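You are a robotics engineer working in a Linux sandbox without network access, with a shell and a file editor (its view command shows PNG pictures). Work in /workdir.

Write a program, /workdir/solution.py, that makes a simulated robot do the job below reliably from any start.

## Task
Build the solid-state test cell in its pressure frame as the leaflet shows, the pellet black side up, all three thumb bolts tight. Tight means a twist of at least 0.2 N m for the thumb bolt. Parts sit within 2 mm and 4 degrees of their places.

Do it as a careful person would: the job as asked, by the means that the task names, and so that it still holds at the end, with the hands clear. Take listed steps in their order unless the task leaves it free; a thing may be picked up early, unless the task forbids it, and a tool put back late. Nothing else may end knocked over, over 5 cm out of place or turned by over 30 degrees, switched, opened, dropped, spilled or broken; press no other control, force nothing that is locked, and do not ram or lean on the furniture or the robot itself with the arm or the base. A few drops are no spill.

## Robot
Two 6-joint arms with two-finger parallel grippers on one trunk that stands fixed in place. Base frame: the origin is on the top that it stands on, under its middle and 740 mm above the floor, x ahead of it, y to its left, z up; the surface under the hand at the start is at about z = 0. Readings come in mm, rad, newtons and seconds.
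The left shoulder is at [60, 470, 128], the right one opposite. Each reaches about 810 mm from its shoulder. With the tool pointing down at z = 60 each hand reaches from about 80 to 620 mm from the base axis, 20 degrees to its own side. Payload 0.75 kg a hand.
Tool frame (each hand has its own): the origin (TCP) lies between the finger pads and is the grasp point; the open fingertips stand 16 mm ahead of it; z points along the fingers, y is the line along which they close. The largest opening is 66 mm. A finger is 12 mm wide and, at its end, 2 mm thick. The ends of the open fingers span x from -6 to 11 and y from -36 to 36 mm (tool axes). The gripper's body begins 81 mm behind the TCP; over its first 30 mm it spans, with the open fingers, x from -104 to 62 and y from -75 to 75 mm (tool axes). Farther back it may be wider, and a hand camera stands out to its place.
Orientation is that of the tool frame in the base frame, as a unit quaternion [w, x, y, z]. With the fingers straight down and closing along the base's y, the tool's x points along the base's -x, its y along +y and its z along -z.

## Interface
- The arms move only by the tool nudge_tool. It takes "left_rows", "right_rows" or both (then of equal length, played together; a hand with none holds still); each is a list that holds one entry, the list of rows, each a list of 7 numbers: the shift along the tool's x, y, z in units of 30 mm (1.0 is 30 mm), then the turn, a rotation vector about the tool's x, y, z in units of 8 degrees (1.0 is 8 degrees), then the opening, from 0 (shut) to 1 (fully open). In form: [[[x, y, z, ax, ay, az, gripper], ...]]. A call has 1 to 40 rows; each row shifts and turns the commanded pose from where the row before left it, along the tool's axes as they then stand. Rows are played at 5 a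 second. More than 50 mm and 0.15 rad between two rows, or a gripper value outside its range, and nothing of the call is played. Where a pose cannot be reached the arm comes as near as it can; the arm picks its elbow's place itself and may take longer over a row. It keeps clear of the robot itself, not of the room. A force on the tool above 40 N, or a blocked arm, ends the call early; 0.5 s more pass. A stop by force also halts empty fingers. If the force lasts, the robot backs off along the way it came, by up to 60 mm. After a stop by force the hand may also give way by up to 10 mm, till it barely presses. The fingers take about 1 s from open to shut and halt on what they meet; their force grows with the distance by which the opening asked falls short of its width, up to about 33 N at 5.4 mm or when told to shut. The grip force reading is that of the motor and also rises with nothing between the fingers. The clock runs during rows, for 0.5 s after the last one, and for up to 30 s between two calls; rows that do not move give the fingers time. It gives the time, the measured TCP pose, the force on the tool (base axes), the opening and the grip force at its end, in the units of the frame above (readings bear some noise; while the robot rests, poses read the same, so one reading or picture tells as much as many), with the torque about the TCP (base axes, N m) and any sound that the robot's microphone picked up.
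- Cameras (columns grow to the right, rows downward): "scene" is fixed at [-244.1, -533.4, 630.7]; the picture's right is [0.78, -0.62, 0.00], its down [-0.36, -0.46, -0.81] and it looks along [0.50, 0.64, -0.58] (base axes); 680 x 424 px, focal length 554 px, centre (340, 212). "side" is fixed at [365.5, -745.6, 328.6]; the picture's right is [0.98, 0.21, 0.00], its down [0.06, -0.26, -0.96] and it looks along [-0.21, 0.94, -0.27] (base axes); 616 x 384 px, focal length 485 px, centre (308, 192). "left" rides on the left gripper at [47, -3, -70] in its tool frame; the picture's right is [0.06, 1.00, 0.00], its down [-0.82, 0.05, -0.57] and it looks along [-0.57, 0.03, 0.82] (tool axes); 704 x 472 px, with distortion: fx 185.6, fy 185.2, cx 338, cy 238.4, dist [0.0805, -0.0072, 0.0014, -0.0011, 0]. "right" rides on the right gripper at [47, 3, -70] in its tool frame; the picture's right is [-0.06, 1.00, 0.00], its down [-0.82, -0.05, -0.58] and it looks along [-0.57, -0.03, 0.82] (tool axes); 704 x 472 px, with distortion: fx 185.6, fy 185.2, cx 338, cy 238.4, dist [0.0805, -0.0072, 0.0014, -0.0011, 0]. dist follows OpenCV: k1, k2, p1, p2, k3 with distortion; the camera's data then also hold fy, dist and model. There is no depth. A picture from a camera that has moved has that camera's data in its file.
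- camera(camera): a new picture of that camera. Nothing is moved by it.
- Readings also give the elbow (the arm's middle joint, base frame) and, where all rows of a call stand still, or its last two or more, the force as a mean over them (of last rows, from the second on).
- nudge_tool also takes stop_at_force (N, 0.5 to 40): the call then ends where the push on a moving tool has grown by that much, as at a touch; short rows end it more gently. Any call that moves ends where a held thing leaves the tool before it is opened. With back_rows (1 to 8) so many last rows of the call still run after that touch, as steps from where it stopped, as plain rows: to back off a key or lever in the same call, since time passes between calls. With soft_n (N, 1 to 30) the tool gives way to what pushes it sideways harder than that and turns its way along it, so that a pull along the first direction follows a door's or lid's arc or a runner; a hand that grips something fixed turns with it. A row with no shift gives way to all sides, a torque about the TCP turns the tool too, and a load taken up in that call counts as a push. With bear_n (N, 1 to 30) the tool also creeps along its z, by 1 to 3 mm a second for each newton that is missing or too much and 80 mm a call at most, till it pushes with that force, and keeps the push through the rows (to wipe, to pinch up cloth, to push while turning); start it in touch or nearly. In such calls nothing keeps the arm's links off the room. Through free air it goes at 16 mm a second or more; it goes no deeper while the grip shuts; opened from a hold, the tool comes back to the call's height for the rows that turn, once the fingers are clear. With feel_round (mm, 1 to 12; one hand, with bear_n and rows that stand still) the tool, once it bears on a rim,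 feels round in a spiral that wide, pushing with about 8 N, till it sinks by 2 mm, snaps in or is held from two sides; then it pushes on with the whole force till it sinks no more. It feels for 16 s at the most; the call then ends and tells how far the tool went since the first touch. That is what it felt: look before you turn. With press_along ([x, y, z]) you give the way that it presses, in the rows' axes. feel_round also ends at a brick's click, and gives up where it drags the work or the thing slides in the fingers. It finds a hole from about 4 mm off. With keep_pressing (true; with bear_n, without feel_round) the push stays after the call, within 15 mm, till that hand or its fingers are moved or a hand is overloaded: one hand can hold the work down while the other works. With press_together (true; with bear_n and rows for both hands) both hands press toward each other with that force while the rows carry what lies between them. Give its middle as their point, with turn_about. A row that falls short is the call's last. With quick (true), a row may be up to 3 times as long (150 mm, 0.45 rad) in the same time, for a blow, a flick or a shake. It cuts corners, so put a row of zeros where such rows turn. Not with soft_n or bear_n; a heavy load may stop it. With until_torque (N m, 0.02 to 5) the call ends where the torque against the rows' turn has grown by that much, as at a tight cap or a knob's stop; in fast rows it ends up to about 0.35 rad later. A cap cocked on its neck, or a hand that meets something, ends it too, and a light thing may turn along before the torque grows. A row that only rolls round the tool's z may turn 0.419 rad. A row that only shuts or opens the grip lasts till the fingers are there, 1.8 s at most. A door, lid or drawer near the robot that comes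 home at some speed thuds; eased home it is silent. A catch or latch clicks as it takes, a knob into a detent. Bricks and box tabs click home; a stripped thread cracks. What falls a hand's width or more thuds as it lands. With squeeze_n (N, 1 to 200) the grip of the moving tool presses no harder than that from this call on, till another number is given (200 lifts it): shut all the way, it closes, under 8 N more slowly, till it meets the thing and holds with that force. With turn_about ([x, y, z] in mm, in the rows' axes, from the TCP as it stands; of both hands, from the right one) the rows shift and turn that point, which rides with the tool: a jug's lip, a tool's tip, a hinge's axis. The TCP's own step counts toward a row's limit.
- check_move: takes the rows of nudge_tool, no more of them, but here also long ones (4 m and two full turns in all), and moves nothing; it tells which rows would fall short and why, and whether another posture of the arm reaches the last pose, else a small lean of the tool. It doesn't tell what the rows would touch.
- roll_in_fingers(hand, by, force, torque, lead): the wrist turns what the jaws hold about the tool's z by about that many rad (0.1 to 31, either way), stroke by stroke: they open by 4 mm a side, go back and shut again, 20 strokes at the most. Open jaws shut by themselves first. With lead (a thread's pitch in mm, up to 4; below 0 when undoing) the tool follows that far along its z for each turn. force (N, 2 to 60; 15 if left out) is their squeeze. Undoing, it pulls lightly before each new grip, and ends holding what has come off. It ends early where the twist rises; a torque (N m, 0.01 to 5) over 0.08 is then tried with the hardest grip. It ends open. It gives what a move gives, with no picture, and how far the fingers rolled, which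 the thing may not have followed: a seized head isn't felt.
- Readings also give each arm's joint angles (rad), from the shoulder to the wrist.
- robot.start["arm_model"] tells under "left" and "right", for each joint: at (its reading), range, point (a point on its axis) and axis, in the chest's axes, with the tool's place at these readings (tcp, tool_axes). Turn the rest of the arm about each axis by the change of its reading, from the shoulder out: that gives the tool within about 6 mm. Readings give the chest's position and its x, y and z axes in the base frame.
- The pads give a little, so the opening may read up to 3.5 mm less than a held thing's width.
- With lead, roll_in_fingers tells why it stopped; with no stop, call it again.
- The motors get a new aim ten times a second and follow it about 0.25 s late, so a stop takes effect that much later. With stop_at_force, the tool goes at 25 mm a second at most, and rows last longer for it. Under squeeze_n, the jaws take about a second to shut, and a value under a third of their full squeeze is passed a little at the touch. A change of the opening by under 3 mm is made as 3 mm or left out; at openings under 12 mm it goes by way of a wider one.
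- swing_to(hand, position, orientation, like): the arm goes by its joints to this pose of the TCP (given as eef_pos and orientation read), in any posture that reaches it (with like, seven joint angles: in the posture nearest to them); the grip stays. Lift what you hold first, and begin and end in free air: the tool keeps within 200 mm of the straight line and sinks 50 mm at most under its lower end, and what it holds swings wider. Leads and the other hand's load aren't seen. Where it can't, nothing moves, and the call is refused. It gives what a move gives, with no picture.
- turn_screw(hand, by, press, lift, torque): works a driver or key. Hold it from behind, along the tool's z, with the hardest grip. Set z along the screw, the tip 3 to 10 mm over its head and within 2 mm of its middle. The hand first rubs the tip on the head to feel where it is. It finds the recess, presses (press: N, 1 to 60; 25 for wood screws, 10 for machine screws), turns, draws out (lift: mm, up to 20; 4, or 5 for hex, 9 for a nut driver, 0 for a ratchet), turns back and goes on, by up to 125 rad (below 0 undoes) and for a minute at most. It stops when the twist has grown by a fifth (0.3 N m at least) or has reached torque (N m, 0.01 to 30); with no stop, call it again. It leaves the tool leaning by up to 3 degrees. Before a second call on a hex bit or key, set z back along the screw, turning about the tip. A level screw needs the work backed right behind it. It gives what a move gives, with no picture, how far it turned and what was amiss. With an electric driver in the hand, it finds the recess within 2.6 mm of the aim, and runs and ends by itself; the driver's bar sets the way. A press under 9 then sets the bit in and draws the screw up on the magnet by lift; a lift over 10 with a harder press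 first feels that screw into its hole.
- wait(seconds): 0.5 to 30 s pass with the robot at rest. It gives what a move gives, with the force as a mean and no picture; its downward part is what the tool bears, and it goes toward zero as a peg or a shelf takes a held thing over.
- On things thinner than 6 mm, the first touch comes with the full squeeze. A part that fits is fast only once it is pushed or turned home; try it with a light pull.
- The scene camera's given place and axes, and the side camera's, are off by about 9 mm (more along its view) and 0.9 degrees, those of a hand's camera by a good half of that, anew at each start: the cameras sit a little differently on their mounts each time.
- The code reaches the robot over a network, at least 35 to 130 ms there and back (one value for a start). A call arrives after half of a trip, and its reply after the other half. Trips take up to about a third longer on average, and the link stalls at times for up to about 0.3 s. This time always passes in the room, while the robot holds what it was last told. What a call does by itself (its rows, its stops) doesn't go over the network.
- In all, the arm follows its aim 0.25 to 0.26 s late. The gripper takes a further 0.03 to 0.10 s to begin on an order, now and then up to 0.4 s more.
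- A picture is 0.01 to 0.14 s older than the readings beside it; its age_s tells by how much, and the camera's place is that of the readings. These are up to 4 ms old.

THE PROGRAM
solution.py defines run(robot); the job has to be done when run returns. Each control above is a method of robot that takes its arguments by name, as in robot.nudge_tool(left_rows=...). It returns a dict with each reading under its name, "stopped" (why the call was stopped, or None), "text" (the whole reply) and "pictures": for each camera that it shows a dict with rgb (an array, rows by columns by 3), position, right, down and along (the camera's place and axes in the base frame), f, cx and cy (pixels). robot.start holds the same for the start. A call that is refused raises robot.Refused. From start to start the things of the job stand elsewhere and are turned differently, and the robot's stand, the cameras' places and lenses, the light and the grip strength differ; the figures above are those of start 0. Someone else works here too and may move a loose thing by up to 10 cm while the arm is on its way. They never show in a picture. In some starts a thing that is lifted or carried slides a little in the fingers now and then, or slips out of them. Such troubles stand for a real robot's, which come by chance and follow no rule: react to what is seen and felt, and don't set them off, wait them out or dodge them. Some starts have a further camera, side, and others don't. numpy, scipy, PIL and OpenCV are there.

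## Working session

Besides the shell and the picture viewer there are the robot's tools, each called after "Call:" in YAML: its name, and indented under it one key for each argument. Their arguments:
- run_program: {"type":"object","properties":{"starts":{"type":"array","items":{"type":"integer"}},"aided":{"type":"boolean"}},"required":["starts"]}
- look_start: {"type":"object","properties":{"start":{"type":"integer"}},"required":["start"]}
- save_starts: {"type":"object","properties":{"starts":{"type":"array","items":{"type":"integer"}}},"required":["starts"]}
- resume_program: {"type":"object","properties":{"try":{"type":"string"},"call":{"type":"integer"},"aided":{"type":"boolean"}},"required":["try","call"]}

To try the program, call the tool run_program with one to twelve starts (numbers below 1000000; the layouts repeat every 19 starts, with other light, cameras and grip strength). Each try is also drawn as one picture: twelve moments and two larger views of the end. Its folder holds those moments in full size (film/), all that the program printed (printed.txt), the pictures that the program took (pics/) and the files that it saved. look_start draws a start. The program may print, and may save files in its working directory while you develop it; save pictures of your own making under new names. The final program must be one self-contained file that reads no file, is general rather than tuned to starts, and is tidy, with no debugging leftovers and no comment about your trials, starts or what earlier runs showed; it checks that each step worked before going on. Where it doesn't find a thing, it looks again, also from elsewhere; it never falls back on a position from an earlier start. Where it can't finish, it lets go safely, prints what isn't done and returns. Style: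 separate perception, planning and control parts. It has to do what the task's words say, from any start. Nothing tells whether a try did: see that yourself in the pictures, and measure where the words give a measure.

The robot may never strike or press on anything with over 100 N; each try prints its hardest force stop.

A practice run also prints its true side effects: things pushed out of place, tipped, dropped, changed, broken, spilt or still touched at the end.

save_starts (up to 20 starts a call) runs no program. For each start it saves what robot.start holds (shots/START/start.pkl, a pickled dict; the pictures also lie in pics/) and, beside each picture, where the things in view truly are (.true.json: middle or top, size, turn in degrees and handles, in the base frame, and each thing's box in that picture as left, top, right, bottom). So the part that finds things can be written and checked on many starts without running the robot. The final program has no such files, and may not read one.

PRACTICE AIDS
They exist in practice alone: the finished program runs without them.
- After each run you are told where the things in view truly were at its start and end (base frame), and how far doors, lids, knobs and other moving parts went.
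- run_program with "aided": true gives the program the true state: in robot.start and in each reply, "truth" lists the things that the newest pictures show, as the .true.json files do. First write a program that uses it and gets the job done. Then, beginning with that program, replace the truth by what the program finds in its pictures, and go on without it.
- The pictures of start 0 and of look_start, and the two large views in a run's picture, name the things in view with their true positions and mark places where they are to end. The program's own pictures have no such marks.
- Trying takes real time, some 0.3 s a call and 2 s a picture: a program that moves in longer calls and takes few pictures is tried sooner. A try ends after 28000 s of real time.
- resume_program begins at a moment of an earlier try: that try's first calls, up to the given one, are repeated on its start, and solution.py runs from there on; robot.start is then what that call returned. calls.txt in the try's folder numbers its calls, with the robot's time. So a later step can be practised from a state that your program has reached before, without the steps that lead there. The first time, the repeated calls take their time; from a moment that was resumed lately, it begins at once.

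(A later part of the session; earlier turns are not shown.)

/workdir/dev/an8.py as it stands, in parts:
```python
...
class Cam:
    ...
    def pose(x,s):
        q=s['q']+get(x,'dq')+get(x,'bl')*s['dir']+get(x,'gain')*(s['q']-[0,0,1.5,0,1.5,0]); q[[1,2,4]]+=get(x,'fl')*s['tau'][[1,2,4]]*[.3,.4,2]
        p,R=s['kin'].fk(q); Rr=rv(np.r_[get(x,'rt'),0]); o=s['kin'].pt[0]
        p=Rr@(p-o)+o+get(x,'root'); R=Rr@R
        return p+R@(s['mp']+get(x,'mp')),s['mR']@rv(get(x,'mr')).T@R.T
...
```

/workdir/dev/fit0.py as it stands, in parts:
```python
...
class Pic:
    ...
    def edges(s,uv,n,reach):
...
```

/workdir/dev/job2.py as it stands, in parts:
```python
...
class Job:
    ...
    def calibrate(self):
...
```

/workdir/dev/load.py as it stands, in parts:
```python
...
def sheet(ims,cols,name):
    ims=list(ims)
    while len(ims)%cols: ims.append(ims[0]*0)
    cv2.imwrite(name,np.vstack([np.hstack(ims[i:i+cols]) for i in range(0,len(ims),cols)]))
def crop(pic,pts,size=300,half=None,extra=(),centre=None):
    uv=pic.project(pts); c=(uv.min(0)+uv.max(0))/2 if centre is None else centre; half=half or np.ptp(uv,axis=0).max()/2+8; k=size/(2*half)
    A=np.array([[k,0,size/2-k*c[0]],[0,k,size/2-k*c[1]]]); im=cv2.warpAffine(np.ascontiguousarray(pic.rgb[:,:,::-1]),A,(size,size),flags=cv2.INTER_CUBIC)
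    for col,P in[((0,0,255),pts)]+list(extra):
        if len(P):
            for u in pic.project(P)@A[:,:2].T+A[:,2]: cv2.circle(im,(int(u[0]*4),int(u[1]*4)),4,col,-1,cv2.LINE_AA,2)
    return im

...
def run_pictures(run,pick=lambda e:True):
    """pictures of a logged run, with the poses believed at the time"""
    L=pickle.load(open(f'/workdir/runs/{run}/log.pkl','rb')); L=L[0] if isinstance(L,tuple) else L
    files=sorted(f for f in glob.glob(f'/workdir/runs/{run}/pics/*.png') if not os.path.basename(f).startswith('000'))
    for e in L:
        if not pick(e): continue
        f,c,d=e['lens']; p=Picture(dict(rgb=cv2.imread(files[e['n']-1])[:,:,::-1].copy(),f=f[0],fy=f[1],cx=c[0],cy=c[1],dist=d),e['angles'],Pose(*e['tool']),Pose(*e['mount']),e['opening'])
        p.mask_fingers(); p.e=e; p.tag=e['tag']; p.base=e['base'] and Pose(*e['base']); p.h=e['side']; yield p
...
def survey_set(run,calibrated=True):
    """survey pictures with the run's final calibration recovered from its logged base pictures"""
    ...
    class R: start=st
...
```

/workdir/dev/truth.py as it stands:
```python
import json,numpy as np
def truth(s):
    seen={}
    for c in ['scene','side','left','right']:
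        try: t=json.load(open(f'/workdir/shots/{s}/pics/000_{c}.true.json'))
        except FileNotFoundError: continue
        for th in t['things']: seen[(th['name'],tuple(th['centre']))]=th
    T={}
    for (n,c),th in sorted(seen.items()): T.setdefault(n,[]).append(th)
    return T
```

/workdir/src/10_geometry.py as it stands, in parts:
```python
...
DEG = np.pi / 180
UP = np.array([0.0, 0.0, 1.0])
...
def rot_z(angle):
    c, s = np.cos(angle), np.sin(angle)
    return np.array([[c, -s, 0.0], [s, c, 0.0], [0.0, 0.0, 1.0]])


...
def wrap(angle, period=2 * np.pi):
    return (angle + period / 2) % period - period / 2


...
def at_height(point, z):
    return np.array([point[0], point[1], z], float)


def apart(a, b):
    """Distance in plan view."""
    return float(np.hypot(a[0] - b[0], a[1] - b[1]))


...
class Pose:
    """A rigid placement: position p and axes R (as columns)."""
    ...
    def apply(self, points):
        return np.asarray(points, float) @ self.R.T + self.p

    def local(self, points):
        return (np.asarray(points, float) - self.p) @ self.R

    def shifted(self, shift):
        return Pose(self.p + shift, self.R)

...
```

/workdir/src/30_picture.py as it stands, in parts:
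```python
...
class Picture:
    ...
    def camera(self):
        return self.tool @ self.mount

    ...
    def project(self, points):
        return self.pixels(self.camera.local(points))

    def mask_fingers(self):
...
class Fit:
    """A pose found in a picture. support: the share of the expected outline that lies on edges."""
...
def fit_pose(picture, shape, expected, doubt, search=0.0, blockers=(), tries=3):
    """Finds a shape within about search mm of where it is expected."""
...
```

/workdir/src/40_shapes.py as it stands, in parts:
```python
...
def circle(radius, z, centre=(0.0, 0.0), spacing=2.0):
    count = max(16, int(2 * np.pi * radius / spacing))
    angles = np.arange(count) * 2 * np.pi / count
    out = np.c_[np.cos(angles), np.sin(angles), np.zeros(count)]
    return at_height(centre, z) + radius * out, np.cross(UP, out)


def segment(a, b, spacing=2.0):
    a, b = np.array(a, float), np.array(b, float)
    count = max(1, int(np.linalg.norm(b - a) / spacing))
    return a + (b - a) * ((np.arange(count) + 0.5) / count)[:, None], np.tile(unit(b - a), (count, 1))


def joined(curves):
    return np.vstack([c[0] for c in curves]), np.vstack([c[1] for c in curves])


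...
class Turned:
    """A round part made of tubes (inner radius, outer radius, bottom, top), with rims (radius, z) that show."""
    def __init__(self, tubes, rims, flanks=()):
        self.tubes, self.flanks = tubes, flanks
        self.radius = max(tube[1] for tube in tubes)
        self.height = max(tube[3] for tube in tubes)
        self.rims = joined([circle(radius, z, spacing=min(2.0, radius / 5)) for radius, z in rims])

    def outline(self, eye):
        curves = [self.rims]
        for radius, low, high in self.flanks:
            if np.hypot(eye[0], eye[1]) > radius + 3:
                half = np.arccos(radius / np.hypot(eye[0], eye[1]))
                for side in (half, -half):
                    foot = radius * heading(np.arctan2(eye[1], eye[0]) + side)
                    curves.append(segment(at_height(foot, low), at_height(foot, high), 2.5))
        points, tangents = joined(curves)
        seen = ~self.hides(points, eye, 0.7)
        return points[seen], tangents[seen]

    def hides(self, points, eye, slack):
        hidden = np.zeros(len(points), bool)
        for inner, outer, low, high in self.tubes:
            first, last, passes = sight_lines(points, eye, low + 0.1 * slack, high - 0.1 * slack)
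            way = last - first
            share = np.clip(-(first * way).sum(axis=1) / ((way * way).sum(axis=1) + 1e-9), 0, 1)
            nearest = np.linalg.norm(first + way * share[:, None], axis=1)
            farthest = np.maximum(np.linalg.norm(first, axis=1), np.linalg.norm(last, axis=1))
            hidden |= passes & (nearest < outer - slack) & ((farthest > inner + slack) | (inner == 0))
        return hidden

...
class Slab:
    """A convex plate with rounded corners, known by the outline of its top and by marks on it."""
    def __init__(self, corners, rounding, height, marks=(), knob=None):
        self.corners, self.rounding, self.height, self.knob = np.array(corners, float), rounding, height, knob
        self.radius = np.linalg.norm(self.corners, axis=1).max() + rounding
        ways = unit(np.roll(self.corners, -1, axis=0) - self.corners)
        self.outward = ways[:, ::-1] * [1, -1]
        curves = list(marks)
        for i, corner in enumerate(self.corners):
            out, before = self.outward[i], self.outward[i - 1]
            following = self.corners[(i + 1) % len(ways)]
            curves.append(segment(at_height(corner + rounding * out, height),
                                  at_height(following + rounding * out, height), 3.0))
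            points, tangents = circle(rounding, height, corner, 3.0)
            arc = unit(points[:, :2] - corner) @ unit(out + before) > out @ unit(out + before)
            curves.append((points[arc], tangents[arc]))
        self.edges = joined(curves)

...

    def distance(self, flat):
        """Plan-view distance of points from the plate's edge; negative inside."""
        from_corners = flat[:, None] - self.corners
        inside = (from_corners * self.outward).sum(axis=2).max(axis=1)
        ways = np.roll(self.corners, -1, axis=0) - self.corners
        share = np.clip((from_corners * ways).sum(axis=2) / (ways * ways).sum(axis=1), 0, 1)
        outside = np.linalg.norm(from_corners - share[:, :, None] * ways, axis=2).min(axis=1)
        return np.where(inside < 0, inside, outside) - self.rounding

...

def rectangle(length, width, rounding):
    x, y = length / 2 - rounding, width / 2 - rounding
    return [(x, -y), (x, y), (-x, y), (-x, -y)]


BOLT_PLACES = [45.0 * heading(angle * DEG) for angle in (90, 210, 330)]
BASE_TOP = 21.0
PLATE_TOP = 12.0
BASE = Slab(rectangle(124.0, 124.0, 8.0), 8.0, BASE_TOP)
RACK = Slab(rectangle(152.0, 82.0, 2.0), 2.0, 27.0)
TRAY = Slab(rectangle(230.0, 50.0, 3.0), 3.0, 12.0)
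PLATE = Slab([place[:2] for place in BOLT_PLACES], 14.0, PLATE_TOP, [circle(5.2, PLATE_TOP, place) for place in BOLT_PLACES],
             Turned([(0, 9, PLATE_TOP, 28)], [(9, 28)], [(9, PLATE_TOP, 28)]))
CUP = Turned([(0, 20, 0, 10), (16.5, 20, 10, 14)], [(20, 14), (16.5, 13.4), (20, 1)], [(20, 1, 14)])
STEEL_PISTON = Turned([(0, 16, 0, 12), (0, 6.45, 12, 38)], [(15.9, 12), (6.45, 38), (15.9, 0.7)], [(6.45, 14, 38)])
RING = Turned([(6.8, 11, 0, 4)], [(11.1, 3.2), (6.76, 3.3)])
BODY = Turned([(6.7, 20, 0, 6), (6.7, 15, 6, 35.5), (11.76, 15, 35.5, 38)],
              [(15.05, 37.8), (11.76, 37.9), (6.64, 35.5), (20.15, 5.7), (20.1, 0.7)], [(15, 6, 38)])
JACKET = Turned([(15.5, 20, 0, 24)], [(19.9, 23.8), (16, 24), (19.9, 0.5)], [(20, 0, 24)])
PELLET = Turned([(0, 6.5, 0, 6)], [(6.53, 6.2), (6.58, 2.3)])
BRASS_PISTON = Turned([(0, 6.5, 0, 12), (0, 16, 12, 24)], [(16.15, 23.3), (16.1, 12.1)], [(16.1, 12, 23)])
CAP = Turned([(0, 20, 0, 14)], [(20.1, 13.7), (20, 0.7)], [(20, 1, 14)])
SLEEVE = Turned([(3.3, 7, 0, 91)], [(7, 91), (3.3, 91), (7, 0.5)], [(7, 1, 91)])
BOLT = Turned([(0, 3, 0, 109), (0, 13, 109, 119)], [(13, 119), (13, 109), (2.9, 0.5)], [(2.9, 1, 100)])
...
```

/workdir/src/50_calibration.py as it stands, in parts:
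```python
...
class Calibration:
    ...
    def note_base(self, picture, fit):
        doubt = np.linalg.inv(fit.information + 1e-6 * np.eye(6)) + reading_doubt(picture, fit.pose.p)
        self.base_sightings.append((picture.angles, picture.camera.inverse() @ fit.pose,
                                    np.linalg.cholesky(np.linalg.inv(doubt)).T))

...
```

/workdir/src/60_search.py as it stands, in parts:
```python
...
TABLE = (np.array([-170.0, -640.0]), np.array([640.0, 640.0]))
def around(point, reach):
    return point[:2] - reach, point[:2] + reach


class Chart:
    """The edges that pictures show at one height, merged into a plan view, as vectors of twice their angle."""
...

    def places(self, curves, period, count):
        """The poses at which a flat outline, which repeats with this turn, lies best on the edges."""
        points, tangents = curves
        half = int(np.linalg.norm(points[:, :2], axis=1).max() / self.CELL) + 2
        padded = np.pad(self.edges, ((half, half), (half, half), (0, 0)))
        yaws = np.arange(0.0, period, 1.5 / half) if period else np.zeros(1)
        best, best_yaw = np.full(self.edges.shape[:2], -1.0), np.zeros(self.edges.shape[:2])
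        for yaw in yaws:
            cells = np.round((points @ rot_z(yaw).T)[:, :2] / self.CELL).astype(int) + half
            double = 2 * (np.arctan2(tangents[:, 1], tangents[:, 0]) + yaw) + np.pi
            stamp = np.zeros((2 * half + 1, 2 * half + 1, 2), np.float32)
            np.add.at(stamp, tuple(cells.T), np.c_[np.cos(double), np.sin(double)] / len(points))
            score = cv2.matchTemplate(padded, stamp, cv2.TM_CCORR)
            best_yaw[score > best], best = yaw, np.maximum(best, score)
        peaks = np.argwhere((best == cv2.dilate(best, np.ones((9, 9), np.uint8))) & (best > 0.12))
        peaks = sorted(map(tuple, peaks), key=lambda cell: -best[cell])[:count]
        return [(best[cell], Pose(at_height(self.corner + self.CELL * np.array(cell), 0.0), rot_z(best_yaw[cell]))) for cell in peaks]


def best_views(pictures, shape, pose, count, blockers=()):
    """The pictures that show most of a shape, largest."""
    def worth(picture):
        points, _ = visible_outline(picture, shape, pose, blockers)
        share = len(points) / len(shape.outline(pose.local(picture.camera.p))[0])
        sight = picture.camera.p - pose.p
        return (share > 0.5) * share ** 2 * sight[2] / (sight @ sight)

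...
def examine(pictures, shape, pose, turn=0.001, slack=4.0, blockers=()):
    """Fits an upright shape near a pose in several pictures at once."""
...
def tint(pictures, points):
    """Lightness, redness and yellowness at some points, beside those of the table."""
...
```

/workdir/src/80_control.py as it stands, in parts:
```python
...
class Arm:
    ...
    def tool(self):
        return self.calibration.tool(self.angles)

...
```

View /workdir/runs/020_start7/film.png

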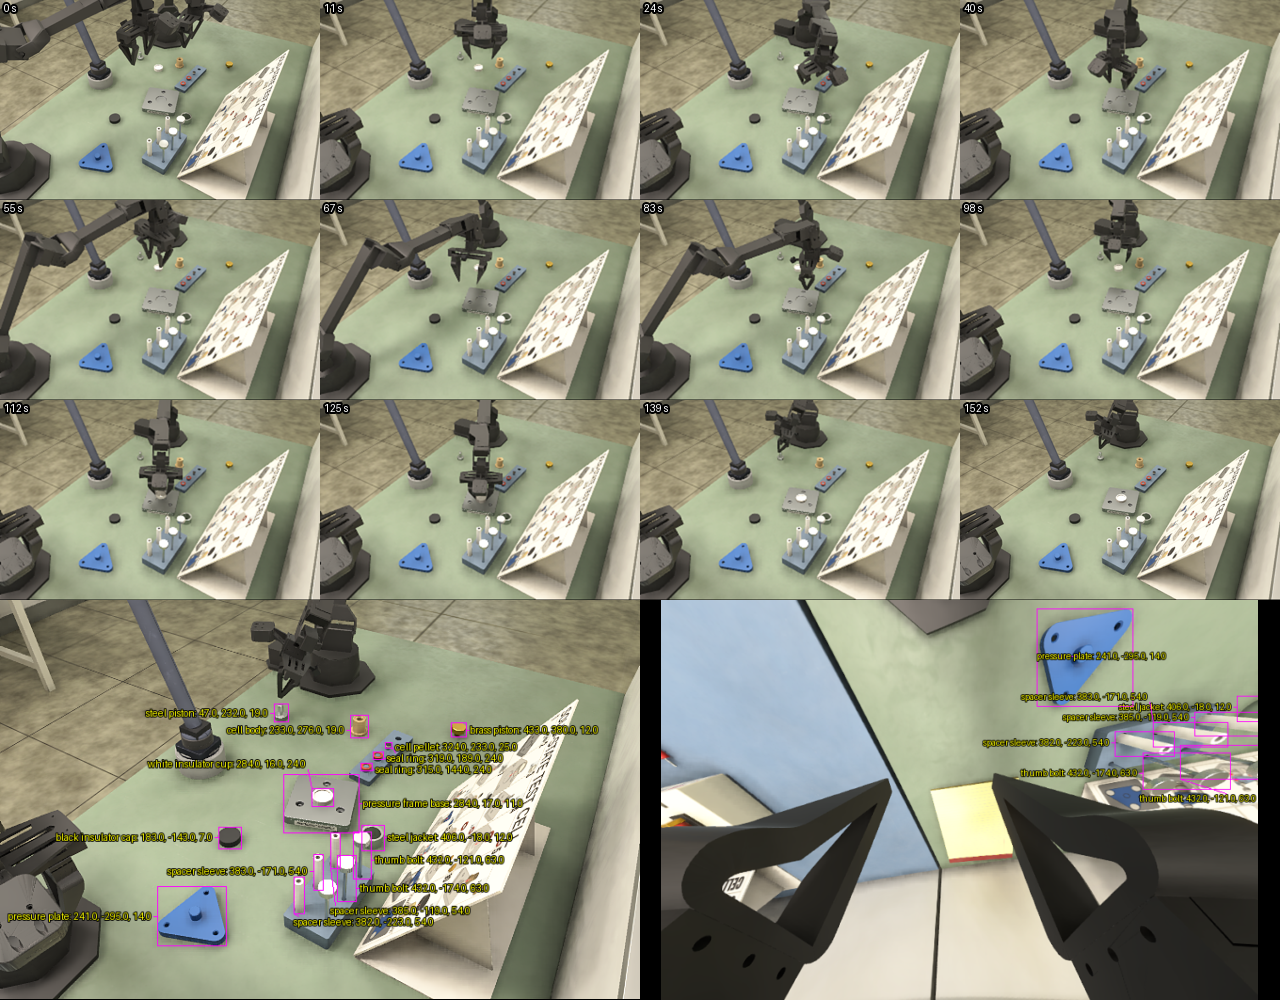

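```bash
cd /workdir && python3 - <<'E'
s=open('src/40_shapes.py').read()
s=s.replace("RACK = Slab(rectangle(152.0, 82.0, 2.0), 2.0, 27.0)\nTRAY = Slab(rectangle(230.0, 50.0, 3.0), 3.0, 12.0)",
"""SOCKET = Turned([(0, 7.8, 0, BASE_TOP)], [(7.8, BASE_TOP)])
RACK = Slab(rectangle(152.0, 80.0, 3.0), 3.0, 27.0)
TRAY = Slab(rectangle(190.0, 50.0, 3.0), 3.0, 12.0)
LEAFLET = Easel(420.0, 300.0, 30.0 * DEG)
ARM_FOOT = Turned([(0, 100, 0, 16), (0, 65, 16, 120)], [(100, 16)])
MAST_FOOT = Turned([(0, 46, 0, 45)], [(46, 30)])""")
s=s.replace('''def rectangle(length''','''class Easel:
    """A panel that leans back, toward +x, from a foot that runs along y, with a prop behind it."""

    def __init__(self, width, length, lean):
        self.half, self.foot = np.array([0.0, width / 2, 0.0]), np.array([0.0, 0.0, 4.0])
        self.slope, self.radius = length * np.array([np.sin(lean), 0.0, np.cos(lean)]), np.hypot(width / 2, length / 2)
        corners = self.foot + np.array([-self.half, self.half, self.slope + self.half, self.slope - self.half])
        self.edges = joined([segment(a, b, 5.0) for a, b in zip(corners, np.roll(corners, -1, axis=0))])

    def outline(self, eye):
        return self.edges

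    def distance(self, flat):
        return np.max([-flat[:, 0], flat[:, 0] - self.slope[0], np.abs(flat[:, 1]) - self.half[1]], axis=0)

    def hides(self, points, eye, slack):
        normal = np.cross(self.half, self.slope)
        share = ((self.foot - points) @ normal) / ((eye - points) @ normal + 1e-9)
        crossing = points + (eye - points) * share[:, None]
        return (share > 0.02) & (share < 1) & (self.distance(crossing) < 0)

    @cached_property
    def surface(self):
        ups = [self.foot + share * self.slope for share in np.linspace(0, 1, 24)]
        rows = [segment(up - 1.04 * self.half, up + 1.04 * self.half, 12.0)[0] for up in ups]
        props = [segment(up + side * self.half, at_height(up + side * self.half, 0.0), 15.0)[0]
                 for up in ups[1::2] for side in (0.9, -0.9)]
        return np.vstack(rows + props)


def rectangle(length''')
s=s.replace('''    def hides(self, points, eye, slack):
        hidden = np.zeros(len(points), bool)''','''    def distance(self, flat):
        return np.linalg.norm(flat, axis=1) - self.radius

    def hides(self, points, eye, slack):
        hidden = np.zeros(len(points), bool)''')
s=s.replace("self.rims = joined(","self.edges = joined(").replace("curves = [self.rims]","curves = [self.edges]")
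open('src/40_shapes.py','w').write(s)

s=open('src/60_search.py').read()
s=s.replace('''    def places(self, curves, period, count):''','''    def places(self, curves, period):''')
s=s.replace('''        peaks = sorted(map(tuple, peaks), key=lambda cell: -best[cell])[:count]
        return [(best[cell], Pose(at_height(self.corner + self.CELL * np.array(cell), 0.0), rot_z(best_yaw[cell]))) for cell in peaks]''',
'''        return [Pose(at_height(self.corner + self.CELL * np.array(cell), 0.0), rot_z(best_yaw[cell]))
                for cell in sorted(map(tuple, peaks), key=lambda cell: -best[cell])[:60]]''')
s+='''

class Look:
    """How a shape shows from above: its edge at one height, and the tint, with its spread, at some points."""

    def __init__(self, shape, level, period, probe, usual, spread):
        self.shape, self.level, self.period = shape, level, period
        self.probe, self.usual, self.spread = probe[0], np.array(usual), np.array(spread)
        self.edge = tuple(part[np.abs(shape.edges[0][:, 2] - level) < 1.0] for part in shape.edges)

    def likeness(self, pictures, pose):
        excess = np.abs(tint(pictures, pose.apply(self.probe)) - self.usual) / self.spread - 0.6
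        return float(np.exp(-np.square(np.maximum(excess, 0.0)).sum()))


LOOKS = {look.shape: look for look in (
    Look(BASE, BASE_TOP, 90 * DEG, circle(30, BASE_TOP), (0.0, 0.1, -0.1), (3.0, 0.15, 0.25)),
    Look(LEAFLET, 4.0, 360 * DEG, segment((2, -190, 7.5), (2, 190, 7.5)), (0.45, 0.12, -0.05), (0.5, 0.1, 0.15)),
    Look(RACK, 27.0, 180 * DEG, segment((-70, 0, 27), (70, 0, 27)), (-0.08, -0.02, -0.29), (0.4, 0.1, 0.15)),
    Look(TRAY, 12.0, 180 * DEG, segment((-85, 19, 12), (85, 19, 12)), (-0.03, -0.02, -0.29), (0.4, 0.1, 0.15)),
    Look(PLATE, PLATE_TOP, 120 * DEG, circle(24, PLATE_TOP), (-0.05, -0.14, -0.58), (0.5, 0.2, 0.3)),
    Look(CUP, 14.0, 0.0, circle(10, 11), (0.55, 0.1, -0.08), (0.4, 0.1, 0.15)),
    Look(CAP, 14.0, 0.0, circle(12, 14), (-0.55, 0.11, -0.11), (0.6, 0.1, 0.15)),
    Look(BODY, 38.0, 0.0, circle(13.4, 38), (0.17, 0.21, 0.22), (0.4, 0.1, 0.2)),
    Look(BRASS_PISTON, 23.5, 0.0, circle(9, 24), (-0.2, 0.3, 1.0), (1.0, 0.25, 0.6)),
    Look(JACKET, 24.0, 0.0, circle(8, 22), (-0.7, 0.02, -0.02), (0.8, 0.12, 0.18)),
    Look(STEEL_PISTON, 12.0, 0.0, circle(12, 12), (0.0, 0.09, -0.1), (1.0, 0.1, 0.16)),
    Look(RING, 3.2, 0.0, circle(9, 4), (0.0, 0.8, 0.5), (0.7, 0.5, 0.5)),
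    Look(PELLET, 6.2, 0.0, circle(3, 6), (-0.65, 0.13, -0.08), (0.6, 0.15, 0.2)),
    Look(SLEEVE, 91.0, 0.0, circle(5.2, 91), (0.5, 0.12, -0.05), (0.5, 0.12, 0.18)),
    Look(BOLT, 119.0, 0.0, circle(8, 119), (0.0, 0.09, -0.1), (1.2, 0.12, 0.2)))}


def recognise(pictures, shape, pose, solids, slack=4.0):
    """Examines a shape near a pose, by its outline and its colour."""
    look = LOOKS[shape]
    blockers = [(other, place) for other, place in solids if apart(place.p, pose.p) < other.radius + 100]
    views = best_views(pictures, shape, pose, 3, blockers)
    fit = examine(views, shape, pose, 0.05 if look.period else 0.001, slack, blockers)
    fit.support *= look.likeness(views, fit.pose)
    return fit


def search(pictures, shape, region, solids, floor=0.0):
    """The best sighting of a shape that stands upright on a floor, beside the solids that are known."""
    look = LOOKS[shape]
    tall = [(other, place) for other, place in solids if place.p[2] + other.height > floor + 25 or not floor]
    free = [pose.shifted(UP * floor) for pose in Chart(pictures, floor + look.level, region).places(look.edge, look.period)
            if all(other.distance(place.local(pose.p)[None, :2])[0] > 5.0 for other, place in tall)]
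    return max([recognise(pictures, shape, pose, solids) for pose in free[:6]], key=lambda fit: fit.support, default=Fit(None))


def orient(pictures, pose, period, marks):
    """Of the turns that leave an outline the same, the one at which its marks (shape, place on it) show."""
    def worth(turned):
        places = [(shape, turned @ Pose(place)) for shape, place in marks]
        return sum(examine(best_views(pictures, *mark, 3), *mark, slack=2.5).support for mark in places)

    return max((Pose(pose.p, pose.R @ rot_z(turn)) for turn in np.arange(0.0, 2 * np.pi - 0.01, period)), key=worth)


def search_leaflet(pictures, solids):
    """The foot of the leaflet is the longest bright edge; its sides tell where along that line it stands."""
    look, fits = LOOKS[LEAFLET], []
    for foot in Chart(pictures, look.level, TABLE).places(look.edge, 180 * DEG)[:12]:
        foot = Pose(foot.p, foot.R @ rot_z(np.pi if foot.R[:, 0] @ foot.p < 0 else 0.0))
        if look.likeness(best_views(pictures, LEAFLET, foot, 3), foot) > 0.5:
            fits.append(recognise(pictures, LEAFLET, foot, solids, 25.0))
    return max(fits, key=lambda fit: fit.support, default=Fit(None))
'''
s=s.replace("return (share > 0.5) *","return (share > 0.4) *")
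open('src/60_search.py','w').write(s)
s=open('src/40_shapes.py').read()
s=s.replace("        corners = self.foot + np.array([-self.half","        self.height = self.slope[2]\n        corners = self.foot + np.array([-self.half")
open('src/40_shapes.py','w').write(s)
E
cat > dev/an30.py <<'E'
exec(open('dev/load.py').read()); exec(open('dev/truth.py').read()); import time
N={PLATE:'pressure plate',CUP:'white insulator cup',CAP:'black insulator cap',BODY:'cell body',BRASS_PISTON:'brass piston',JACKET:'steel jacket',STEEL_PISTON:'steel piston'}
for run in sys.argv[1:]:
    s=int(run.split('start')[1])%19
    P,A,_=survey_set(run,False); S=[p for p in P if p.tag=='survey']; T=truth(s); t0=time.time(); C=[a.calibration for a in A.values()]
    solids=[(ARM_FOOT,Pose([60,y,0])) for y in(470,-470)]+[(MAST_FOOT,Pose([0,0,0]))]; tb=T['pressure frame base'][0]
    seeds=[]
    for p in S:
        f=search([p],BASE,around(p.camera.p,330),solids)
        if f.pose is not None and f.support>.3: seeds.append((f.support*f.points,p,f)); print('%.2f:%d'%(f.support,apart(f.pose.p,tb['centre'])),end=' ')
    print('t',round(time.time()-t0))
E
python3 dev/an30.py 021_start{0,1,8,12,16,18}
```

```text
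0.62:231 0.99:7 0.99:3 0.82:8 0.95:4 0.42:608 0.88:20 0.68:246 0.75:245 0.69:294 0.76:304 0.86:15 0.80:179 0.70:206 0.59:810 0.45:215 0.62:305 0.56:300 t 8
0.51:307 0.92:13 0.77:14 0.71:13 0.47:777 0.42:265 0.40:388 0.52:318 0.56:295 1.00:4 0.86:5 0.81:5 0.79:5 0.43:273 0.57:649 0.59:356 t 9
0.59:294 0.74:331 0.98:9 0.98:9 0.91:11 0.36:591 0.67:274 0.68:354 0.68:345 0.62:374 0.59:390 0.57:286 0.52:8 0.31:123 0.69:326 0.43:314 0.56:400 t 9
0.52:289 0.63:278 0.98:12 0.95:11 0.93:17 0.35:348 0.59:252 0.65:349 0.60:346 0.58:286 0.56:427 0.62:286 0.84:17 0.46:512 0.69:300 0.51:292 0.67:420 t 10
0.48:322 0.98:7 0.95:17 0.52:485 0.82:25 0.34:384 0.71:14 0.57:355 0.54:324 0.81:20 0.71:16 0.46:332 0.60:29 0.65:420 0.35:701 0.67:344 0.43:332 t 10
0.64:42 0.64:24 0.71:25 0.55:352 0.48:32 0.36:526 0.42:683 0.48:330 0.59:275 0.77:23 0.64:277 0.72:33 0.70:51 0.81:53 0.33:275 0.59:277 0.48:296 0.47:295 t 10
```

```bash
cd /workdir && python3 - <<'E'
s=open('src/40_shapes.py').read()
s=s.replace("SOCKET = ","RECESS = Turned([(0, 20.6, 0, BASE_TOP)], [(20.6, BASE_TOP)])\nSOCKET = ")
open('src/40_shapes.py','w').write(s)
s=open('src/60_search.py').read()
s+='''

def spot_base(pictures):
    """Sightings (picture, fit) of the base that agree, in pictures whose poses may be some degrees off."""
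    found = []
    for picture in pictures:
        chart = Chart([picture], BASE_TOP, around(picture.camera.p, 280.0))
        for pose in chart.places(joined([BASE.edges, RECESS.edges]), 90 * DEG)[:2]:
            fit = fit_pose(picture, BASE, pose, [15.0] * 3 + [0.06] * 3, 8.0, tries=2)
            recess = fit_pose(picture, RECESS, fit.pose, [0.8] * 3 + [0.001] * 3)
            if fit.support > 0.75 and fit.points > 90 and recess.support > 0.6 and fit.pose.tilt < 12 * DEG:
                found.append((picture, fit))
    groups = [[(picture, fit) for picture, fit in found if apart(fit.pose.p, other.pose.p) < 70] for _, other in found]
    group = max(groups, key=lambda group: sum(fit.support ** 4 * fit.points for _, fit in group), default=[])
    for _, fit in group:
        turn = fit.pose.yaw - group[0][1].pose.yaw
        fit.pose = Pose(fit.pose.p, fit.pose.R @ rot_z(wrap(turn, 90 * DEG) - turn))
    return group
'''
open('src/60_search.py','w').write(s)
E
cat > dev/an30.py <<'E'
exec(open('dev/load.py').read()); exec(open('dev/truth.py').read()); import time
N={PLATE:'pressure plate',CUP:'white insulator cup',CAP:'black insulator cap',BODY:'cell body',BRASS_PISTON:'brass piston',JACKET:'steel jacket',STEEL_PISTON:'steel piston'}
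for run in sys.argv[1:]:
    s=int(run.split('start')[1])%19
    P,A,_=survey_set(run,False); S=[p for p in P if p.tag=='survey']; T=truth(s); t0=time.time(); C=[a.calibration for a in A.values()]
    solids=[(ARM_FOOT,Pose([60,y,0])) for y in(470,-470)]+[(MAST_FOOT,Pose([0,0,0]))]; tb=T['pressure frame base'][0]
    g=spot_base(S); print(run,['%s%.2f:%d'%(p.h[0],f.support,apart(f.pose.p,tb['centre'])) for p,f in g],round(time.time()-t0))
    for p,f in g: p.arm.calibration.note_base(p,f)
    base=Pose(at_height(g[0][1].pose.p,0),rot_z(g[0][1].pose.yaw))
    for search_,doubt in((25,[15]*3+[.05]*3),(6,[4]*3+[.02]*3),(0,0)):
        base=calibrate(C,base)
        for p in S: p.tool=p.arm.calibration.tool(p.angles); p.mount=p.arm.calibration.mount; p.mask_fingers()
        if not search_: break
        for c in C: c.base_sightings=[]
        for p in S:
            f=fit_pose(p,BASE,base,doubt,search_)
            if f.support*f.points>60 and f.support>.7: p.arm.calibration.note_base(p,f)
    base=orient(S,base,90*DEG,[(SOCKET,q) for q in BOLT_PLACES]); sh=base.p[:2]-tb['centre'][:2]
    print('  base',sh,round(wrap(base.yaw-tb['yaw']*DEG)/DEG,1),[len(c.base_sightings) for c in C],round(time.time()-t0)); solids.append((BASE,base))
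    sl=np.mean([t['centre'] for t in T['spacer sleeve']],0); ry=T['spacer sleeve'][0]['yaw']*DEG; ty=T['cell pellet'][0]['yaw']*DEG
    out=[]
    for shape,true,yaw,marks in((RACK,sl+rot_z(ry)@[0,25,0],ry,[(SLEEVE,[x,-25,8]) for x in(-52,0,52)]),(TRAY,T['cell pellet'][0]['centre']+rot_z(ty)@[21.5,0,0],ty,[(RING,[x,0,22]) for x in(22.5,68.5)])):
        f=search(S,shape,TABLE,solids); f.pose=orient(S,f.pose,np.pi,marks); solids.append((shape,f.pose)); out.append('%.2f %s %.1f'%(f.support,np.round(f.pose.p[:2]-sh-true[:2]),wrap(f.pose.yaw-yaw)/DEG))
    f=search_leaflet(S,solids); out.append('leaflet %.2f %s %.1f'%(f.support,np.round(f.pose.p[:2]),f.pose.yaw/DEG) if f.pose else 'NO LEAFLET'); solids.append((LEAFLET,f.pose)); print('  ',' | '.join(out)); out=[]
    for shape,n in N.items():
        f=search(S,shape,TABLE,solids); t=T[n][0]; true=t['centre']+(rot_z(t['yaw']*DEG)@[0,-11.25,0] if shape is PLATE else np.zeros(3)); solids.append((shape,f.pose))
        f2=search(S,shape,TABLE,solids)
        out.append('%s %.2f (%.2f) %.0f'%(n[-6:],f.support,f2.support,apart(f.pose.p[:2]-sh,true)))
    print('  ',' | '.join(out),round(time.time()-t0))
E
(python3 dev/an30.py 021_start{0,1,8} > tmp/o1 2>&1 & python3 dev/an30.py 021_start{12,16,18} > tmp/o2 2>&1; wait); cat tmp/o1 tmp/o2
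```

```text
021_start0 ['l1.00:7', 'l1.00:4', 'l1.00:9', 'l1.00:9', 'l1.00:4'] 8
  base [-0.25 -3.28] -0.5 [5, 2] 10
   0.81 [-1.  0.] 0.1 | 0.99 [1. 0.] -0.2 | leaflet 0.00 [ 324. -622.] -90.0
    plate 0.61 (0.04) 0 | or cup 0.95 (0.32) 1 | or cap 0.85 (0.43) 1 | l body 0.87 (0.18) 2 | piston 0.95 (0.13) 4 | jacket 0.81 (0.27) 1 | piston 0.88 (0.13) 1 44
021_start1 ['r0.86:6', 'r0.83:5', 'r0.80:5'] 7
  base [-1.72  1.35] -0.1 [4, 4] 8
   0.76 [ 0. -1.] 0.1 | 0.91 [-2.  0.] -0.0 | leaflet 0.94 [ 426. -116.] 0.9
    plate 0.78 (0.06) 2 | or cup 0.75 (0.01) 1 | or cap 0.90 (0.41) 2 | l body 0.73 (0.20) 4 | piston 0.62 (0.20) 1 | jacket 0.85 (0.30) 4 | piston 0.67 (0.18) 5 41
021_start8 ['l1.00:10', 'l1.00:10', 'l1.00:12', 'r0.77:10'] 8
  base [2.96 3.08] -0.1 [3, 3] 9
   0.87 [0. 1.] 0.1 | 0.95 [-3.  1.] 0.6 | leaflet 0.97 [435.  39.] -1.0
    plate 0.75 (0.04) 1 | or cup 0.85 (0.29) 1 | or cap 0.88 (0.44) 3 | l body 0.86 (0.05) 1 | piston 0.76 (0.13) 3 | jacket 0.90 (0.25) 1 | piston 0.89 (0.25) 1 43
021_start12 ['l1.00:13'] 8
  base [-3.56  1.43] 0.2 [3, 3] 10
   0.86 [-1.  1.] 0.6 | 0.95 [-2. -2.] -0.3 | leaflet 0.98 [414.   5.] 3.7
    plate 0.67 (0.04) 1 | or cup 0.65 (0.39) 1 | or cap 0.90 (0.39) 1 | l body 0.80 (0.06) 2 | piston 0.67 (0.13) 1 | jacket 0.70 (0.28) 1 | piston 0.91 (0.10) 0 44
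021_start16 ['l1.00:7', 'l0.96:17', 'l0.79:14', 'r0.81:17'] 7
  base [ 3.68 -2.66] -0.2 [4, 3] 8
   0.79 [-3. -0.] -0.5 | 0.95 [ 1. -0.] 0.1 | leaflet 0.85 [523. 116.] -1.7
    plate 0.67 (0.15) 2 | or cup 0.89 (0.28) 1 | or cap 0.91 (0.44) 4 | l body 0.90 (0.21) 1 | piston 0.85 (0.14) 4 | jacket 0.82 (0.22) 2 | piston 0.78 (0.13) 1 42
021_start18 ['l1.00:24', 'l0.81:22', 'l0.81:22', 'r0.78:22', 'r0.80:26'] 8
  base [7.86 0.19] -0.1 [5, 6] 10
   0.74 [-0. -1.] -0.1 | 0.95 [1. 0.] 0.2 | leaflet 0.93 [513. -41.] -2.7
    plate 0.68 (0.05) 1 | or cup 0.82 (0.31) 1 | or cap 0.91 (0.56) 1 | l body 0.84 (0.11) 0 | piston 0.83 (0.12) 1 | jacket 0.80 (0.48) 1 | piston 0.85 (0.14) 1 44
```

```bash
cd /workdir && cat > /tmp/a.py <<'E'
exec(open('dev/load.py').read())
for s in(0,16):
  P,A,base=survey_set(f'021_start{s}','all'); S=[p for p in P if p.tag=='survey']; look=LOOKS[LEAFLET]
  for foot in Chart(S, look.level, TABLE).places(look.edge, 180 * DEG)[:12]:
    foot = Pose(foot.p, foot.R @ rot_z(np.pi if foot.R[:, 0] @ foot.p < 0 else 0.0)); V=best_views(S, LEAFLET, foot, 3)
    grid=LEAFLET.surface[LEAFLET.surface[:,0]<60][:300]
    f=examine(V,LEAFLET,foot,.05,25.)
    print(s,foot.p,round(foot.yaw/DEG),len(V),tint(V,foot.apply(look.probe)),tint(V,foot.apply(grid)),round(f.support,2),f.pose.p)
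E
python3 /tmp/a.py
```

```text
0 [ 308. -608.    0.] -90 0 [0. 0. 0.] [0. 0. 0.] 0.0 [ 308. -608.    0.]
0 [ 288. -608.    0.] -90 0 [0. 0. 0.] [0. 0. 0.] 0.0 [ 288. -608.    0.]
0 [ 298. -608.    0.] -90 0 [0. 0. 0.] [0. 0. 0.] 0.0 [ 298. -608.    0.]
0 [ 338. -608.    0.] -90 1 [-1.23 -0.07 -0.27] [ 0.06 -0.05 -0.33] 0.5 [ 346.37 -617.01    0.  ]
0 [ 318. -608.    0.] -90 0 [0. 0. 0.] [0. 0. 0.] 0.0 [ 318. -608.    0.]
0 [ 348. -608.    0.] -90 1 [-1.21 -0.07 -0.26] [ 0.06 -0.04 -0.33] 0.5 [ 346.78 -607.41    0.  ]
0 [ 328. -608.    0.] -90 1 [-1.24 -0.07 -0.27] [ 0.07 -0.05 -0.33] 0.53 [ 330.29 -617.08    0.  ]
0 [ 358. -608.    0.] -90 1 [-1.2  -0.07 -0.26] [ 0.05 -0.04 -0.33] 0.5 [ 353.51 -616.52    0.  ]
0 [ 372. -608.    0.] -90 1 [-1.18 -0.07 -0.26] [ 0.05 -0.04 -0.33] 0.46 [ 405.8 -607.     0. ]
0 [ 408. -608.    0.] -90 1 [-1.14 -0.07 -0.26] [ 0.04 -0.04 -0.32] 0.45 [ 427.12 -607.25    0.  ]
0 [ 366. -618.    0.] -90 1 [ 0.06 -0.04 -0.32] [ 0.05 -0.05 -0.33] 0.49 [ 353.33 -616.53    0.  ]
0 [ 356. -618.    0.] -90 1 [ 0.07 -0.04 -0.32] [ 0.06 -0.05 -0.33] 0.5 [ 353.55 -616.56    0.  ]
16 [520. 116.   0.] -2 3 [ 0.39  0.12 -0.03] [ 0.28  0.12 -0.03] 0.96 [520.09 116.51   0.  ]
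16 [-94. 176.   0.] 179 3 [-0.12  0.12  0.07] [-0.1   0.13  0.08] 0.02 [-94.05 172.65   0.  ]
16 [ 462. -604.    0.] -95 0 [0. 0. 0.] [0. 0. 0.] 0.0 [ 462. -604.    0.]
16 [ 442. -602.    0.] -95 1 [-0.03  0.02  0.04] [ 0.03  0.   -0.03] 0.57 [ 487.63 -604.46    0.  ]
16 [ 576. -616.    0.] -96 1 [-0.05  0.02  0.01] [ 0.01  0.03 -0.07] 0.58 [ 522.99 -608.      0.  ]
16 [ 616. -620.    0.] -96 1 [-0.05  0.02  0.01] [ 0.03  0.04 -0.07] 0.52 [ 561.34 -611.67    0.  ]
16 [ 556. -614.    0.] -96 1 [-0.05  0.02  0.01] [ 0.01  0.01 -0.07] 0.58 [ 522.36 -607.91    0.  ]
16 [ 596. -618.    0.] -96 1 [-0.05  0.02  0.01] [ 0.03  0.04 -0.07] 0.53 [ 551.04 -610.67    0.  ]
16 [ 536. -612.    0.] -96 1 [-0.05  0.02  0.01] [ 0.01  0.01 -0.07] 0.57 [ 520.75 -607.71    0.  ]
16 [ 482. -606.    0.] -95 0 [0. 0. 0.] [0. 0. 0.] 0.0 [ 482. -606.    0.]
16 [ 566. -614.    0.] -96 1 [-0.07  0.02  0.03] [ 0.02  0.02 -0.07] 0.58 [ 522.78 -607.97    0.  ]
16 [ 586. -616.    0.] -96 1 [-0.06  0.02  0.02] [ 0.03  0.04 -0.07] 0.58 [ 527.92 -608.5     0.  ]
```

```bash
cd /workdir && cat > /tmp/a.py <<'E'
exec(open('dev/load.py').read())
KN=PLATE.knob; FACE=Slab([q[:2] for q in BOLT_PLACES],14.,12.)
for run in('021_start0','021_start18','021_start1','021_start12'):
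  for p in run_pictures(run,lambda e:e['tag'] in('above pressure plate','at pressure plate')):
    t=[t for t in p.e['things'] if t[0]=='pressure plate'][0]
    f=fit_pose(p,PLATE,Pose(t[1],t[2]),[10,10,.5,.001,.001,.08],15)
    g=fit_pose(p,FACE,f.pose,[3,3,5,.002,.002,.02]); k=fit_pose(p,KN,g.pose,[.1,.1,3,.001,.001,.001])
    print(run,p.tag[:5],round(g.support,2),g.pose.p[2].round(2),round(k.support,2),k.pose.p[2].round(2))
P,A,base=survey_set('021_start0','all')
ims=[]
for p in [P[2+0],P[5],P[6]]:
    ims.append(crop(p,np.vstack([circle(100,16,(60,470),8)[0],circle(65,120,(60,470),8)[0]]),330,centre=p.project(np.array([60,470,30.])),half=170)[::-1,::-1])
sheet(ims,3,'tmp/s.png')
E
python3 /tmp/a.py
```

```text
021_start0 above 1.0 1.84 0.66 1.01
021_start0 at pr 0.99 2.01 0.62 -0.67
021_start18 above 1.0 0.87 0.45 -1.44
021_start18 at pr 0.99 0.95 0.55 -0.92
021_start1 above 0.99 1.09 0.45 1.59
021_start1 at pr 0.87 1.43 0.54 1.25
021_start1 above 0.99 1.2 0.81 -0.24
021_start1 at pr 0.96 1.41 0.63 0.13
021_start12 above 1.0 1.37 0.37 -0.87
021_start12 at pr 0.98 2.22 0.54 0.2
021_start12 above 1.0 1.66 0.4 -1.1
021_start12 at pr 1.0 2.11 0.56 0.24
021_start12 above 0.99 1.52 0.52 -1.56
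021_start12 at pr 1.0 1.99 0.54 0.06
```

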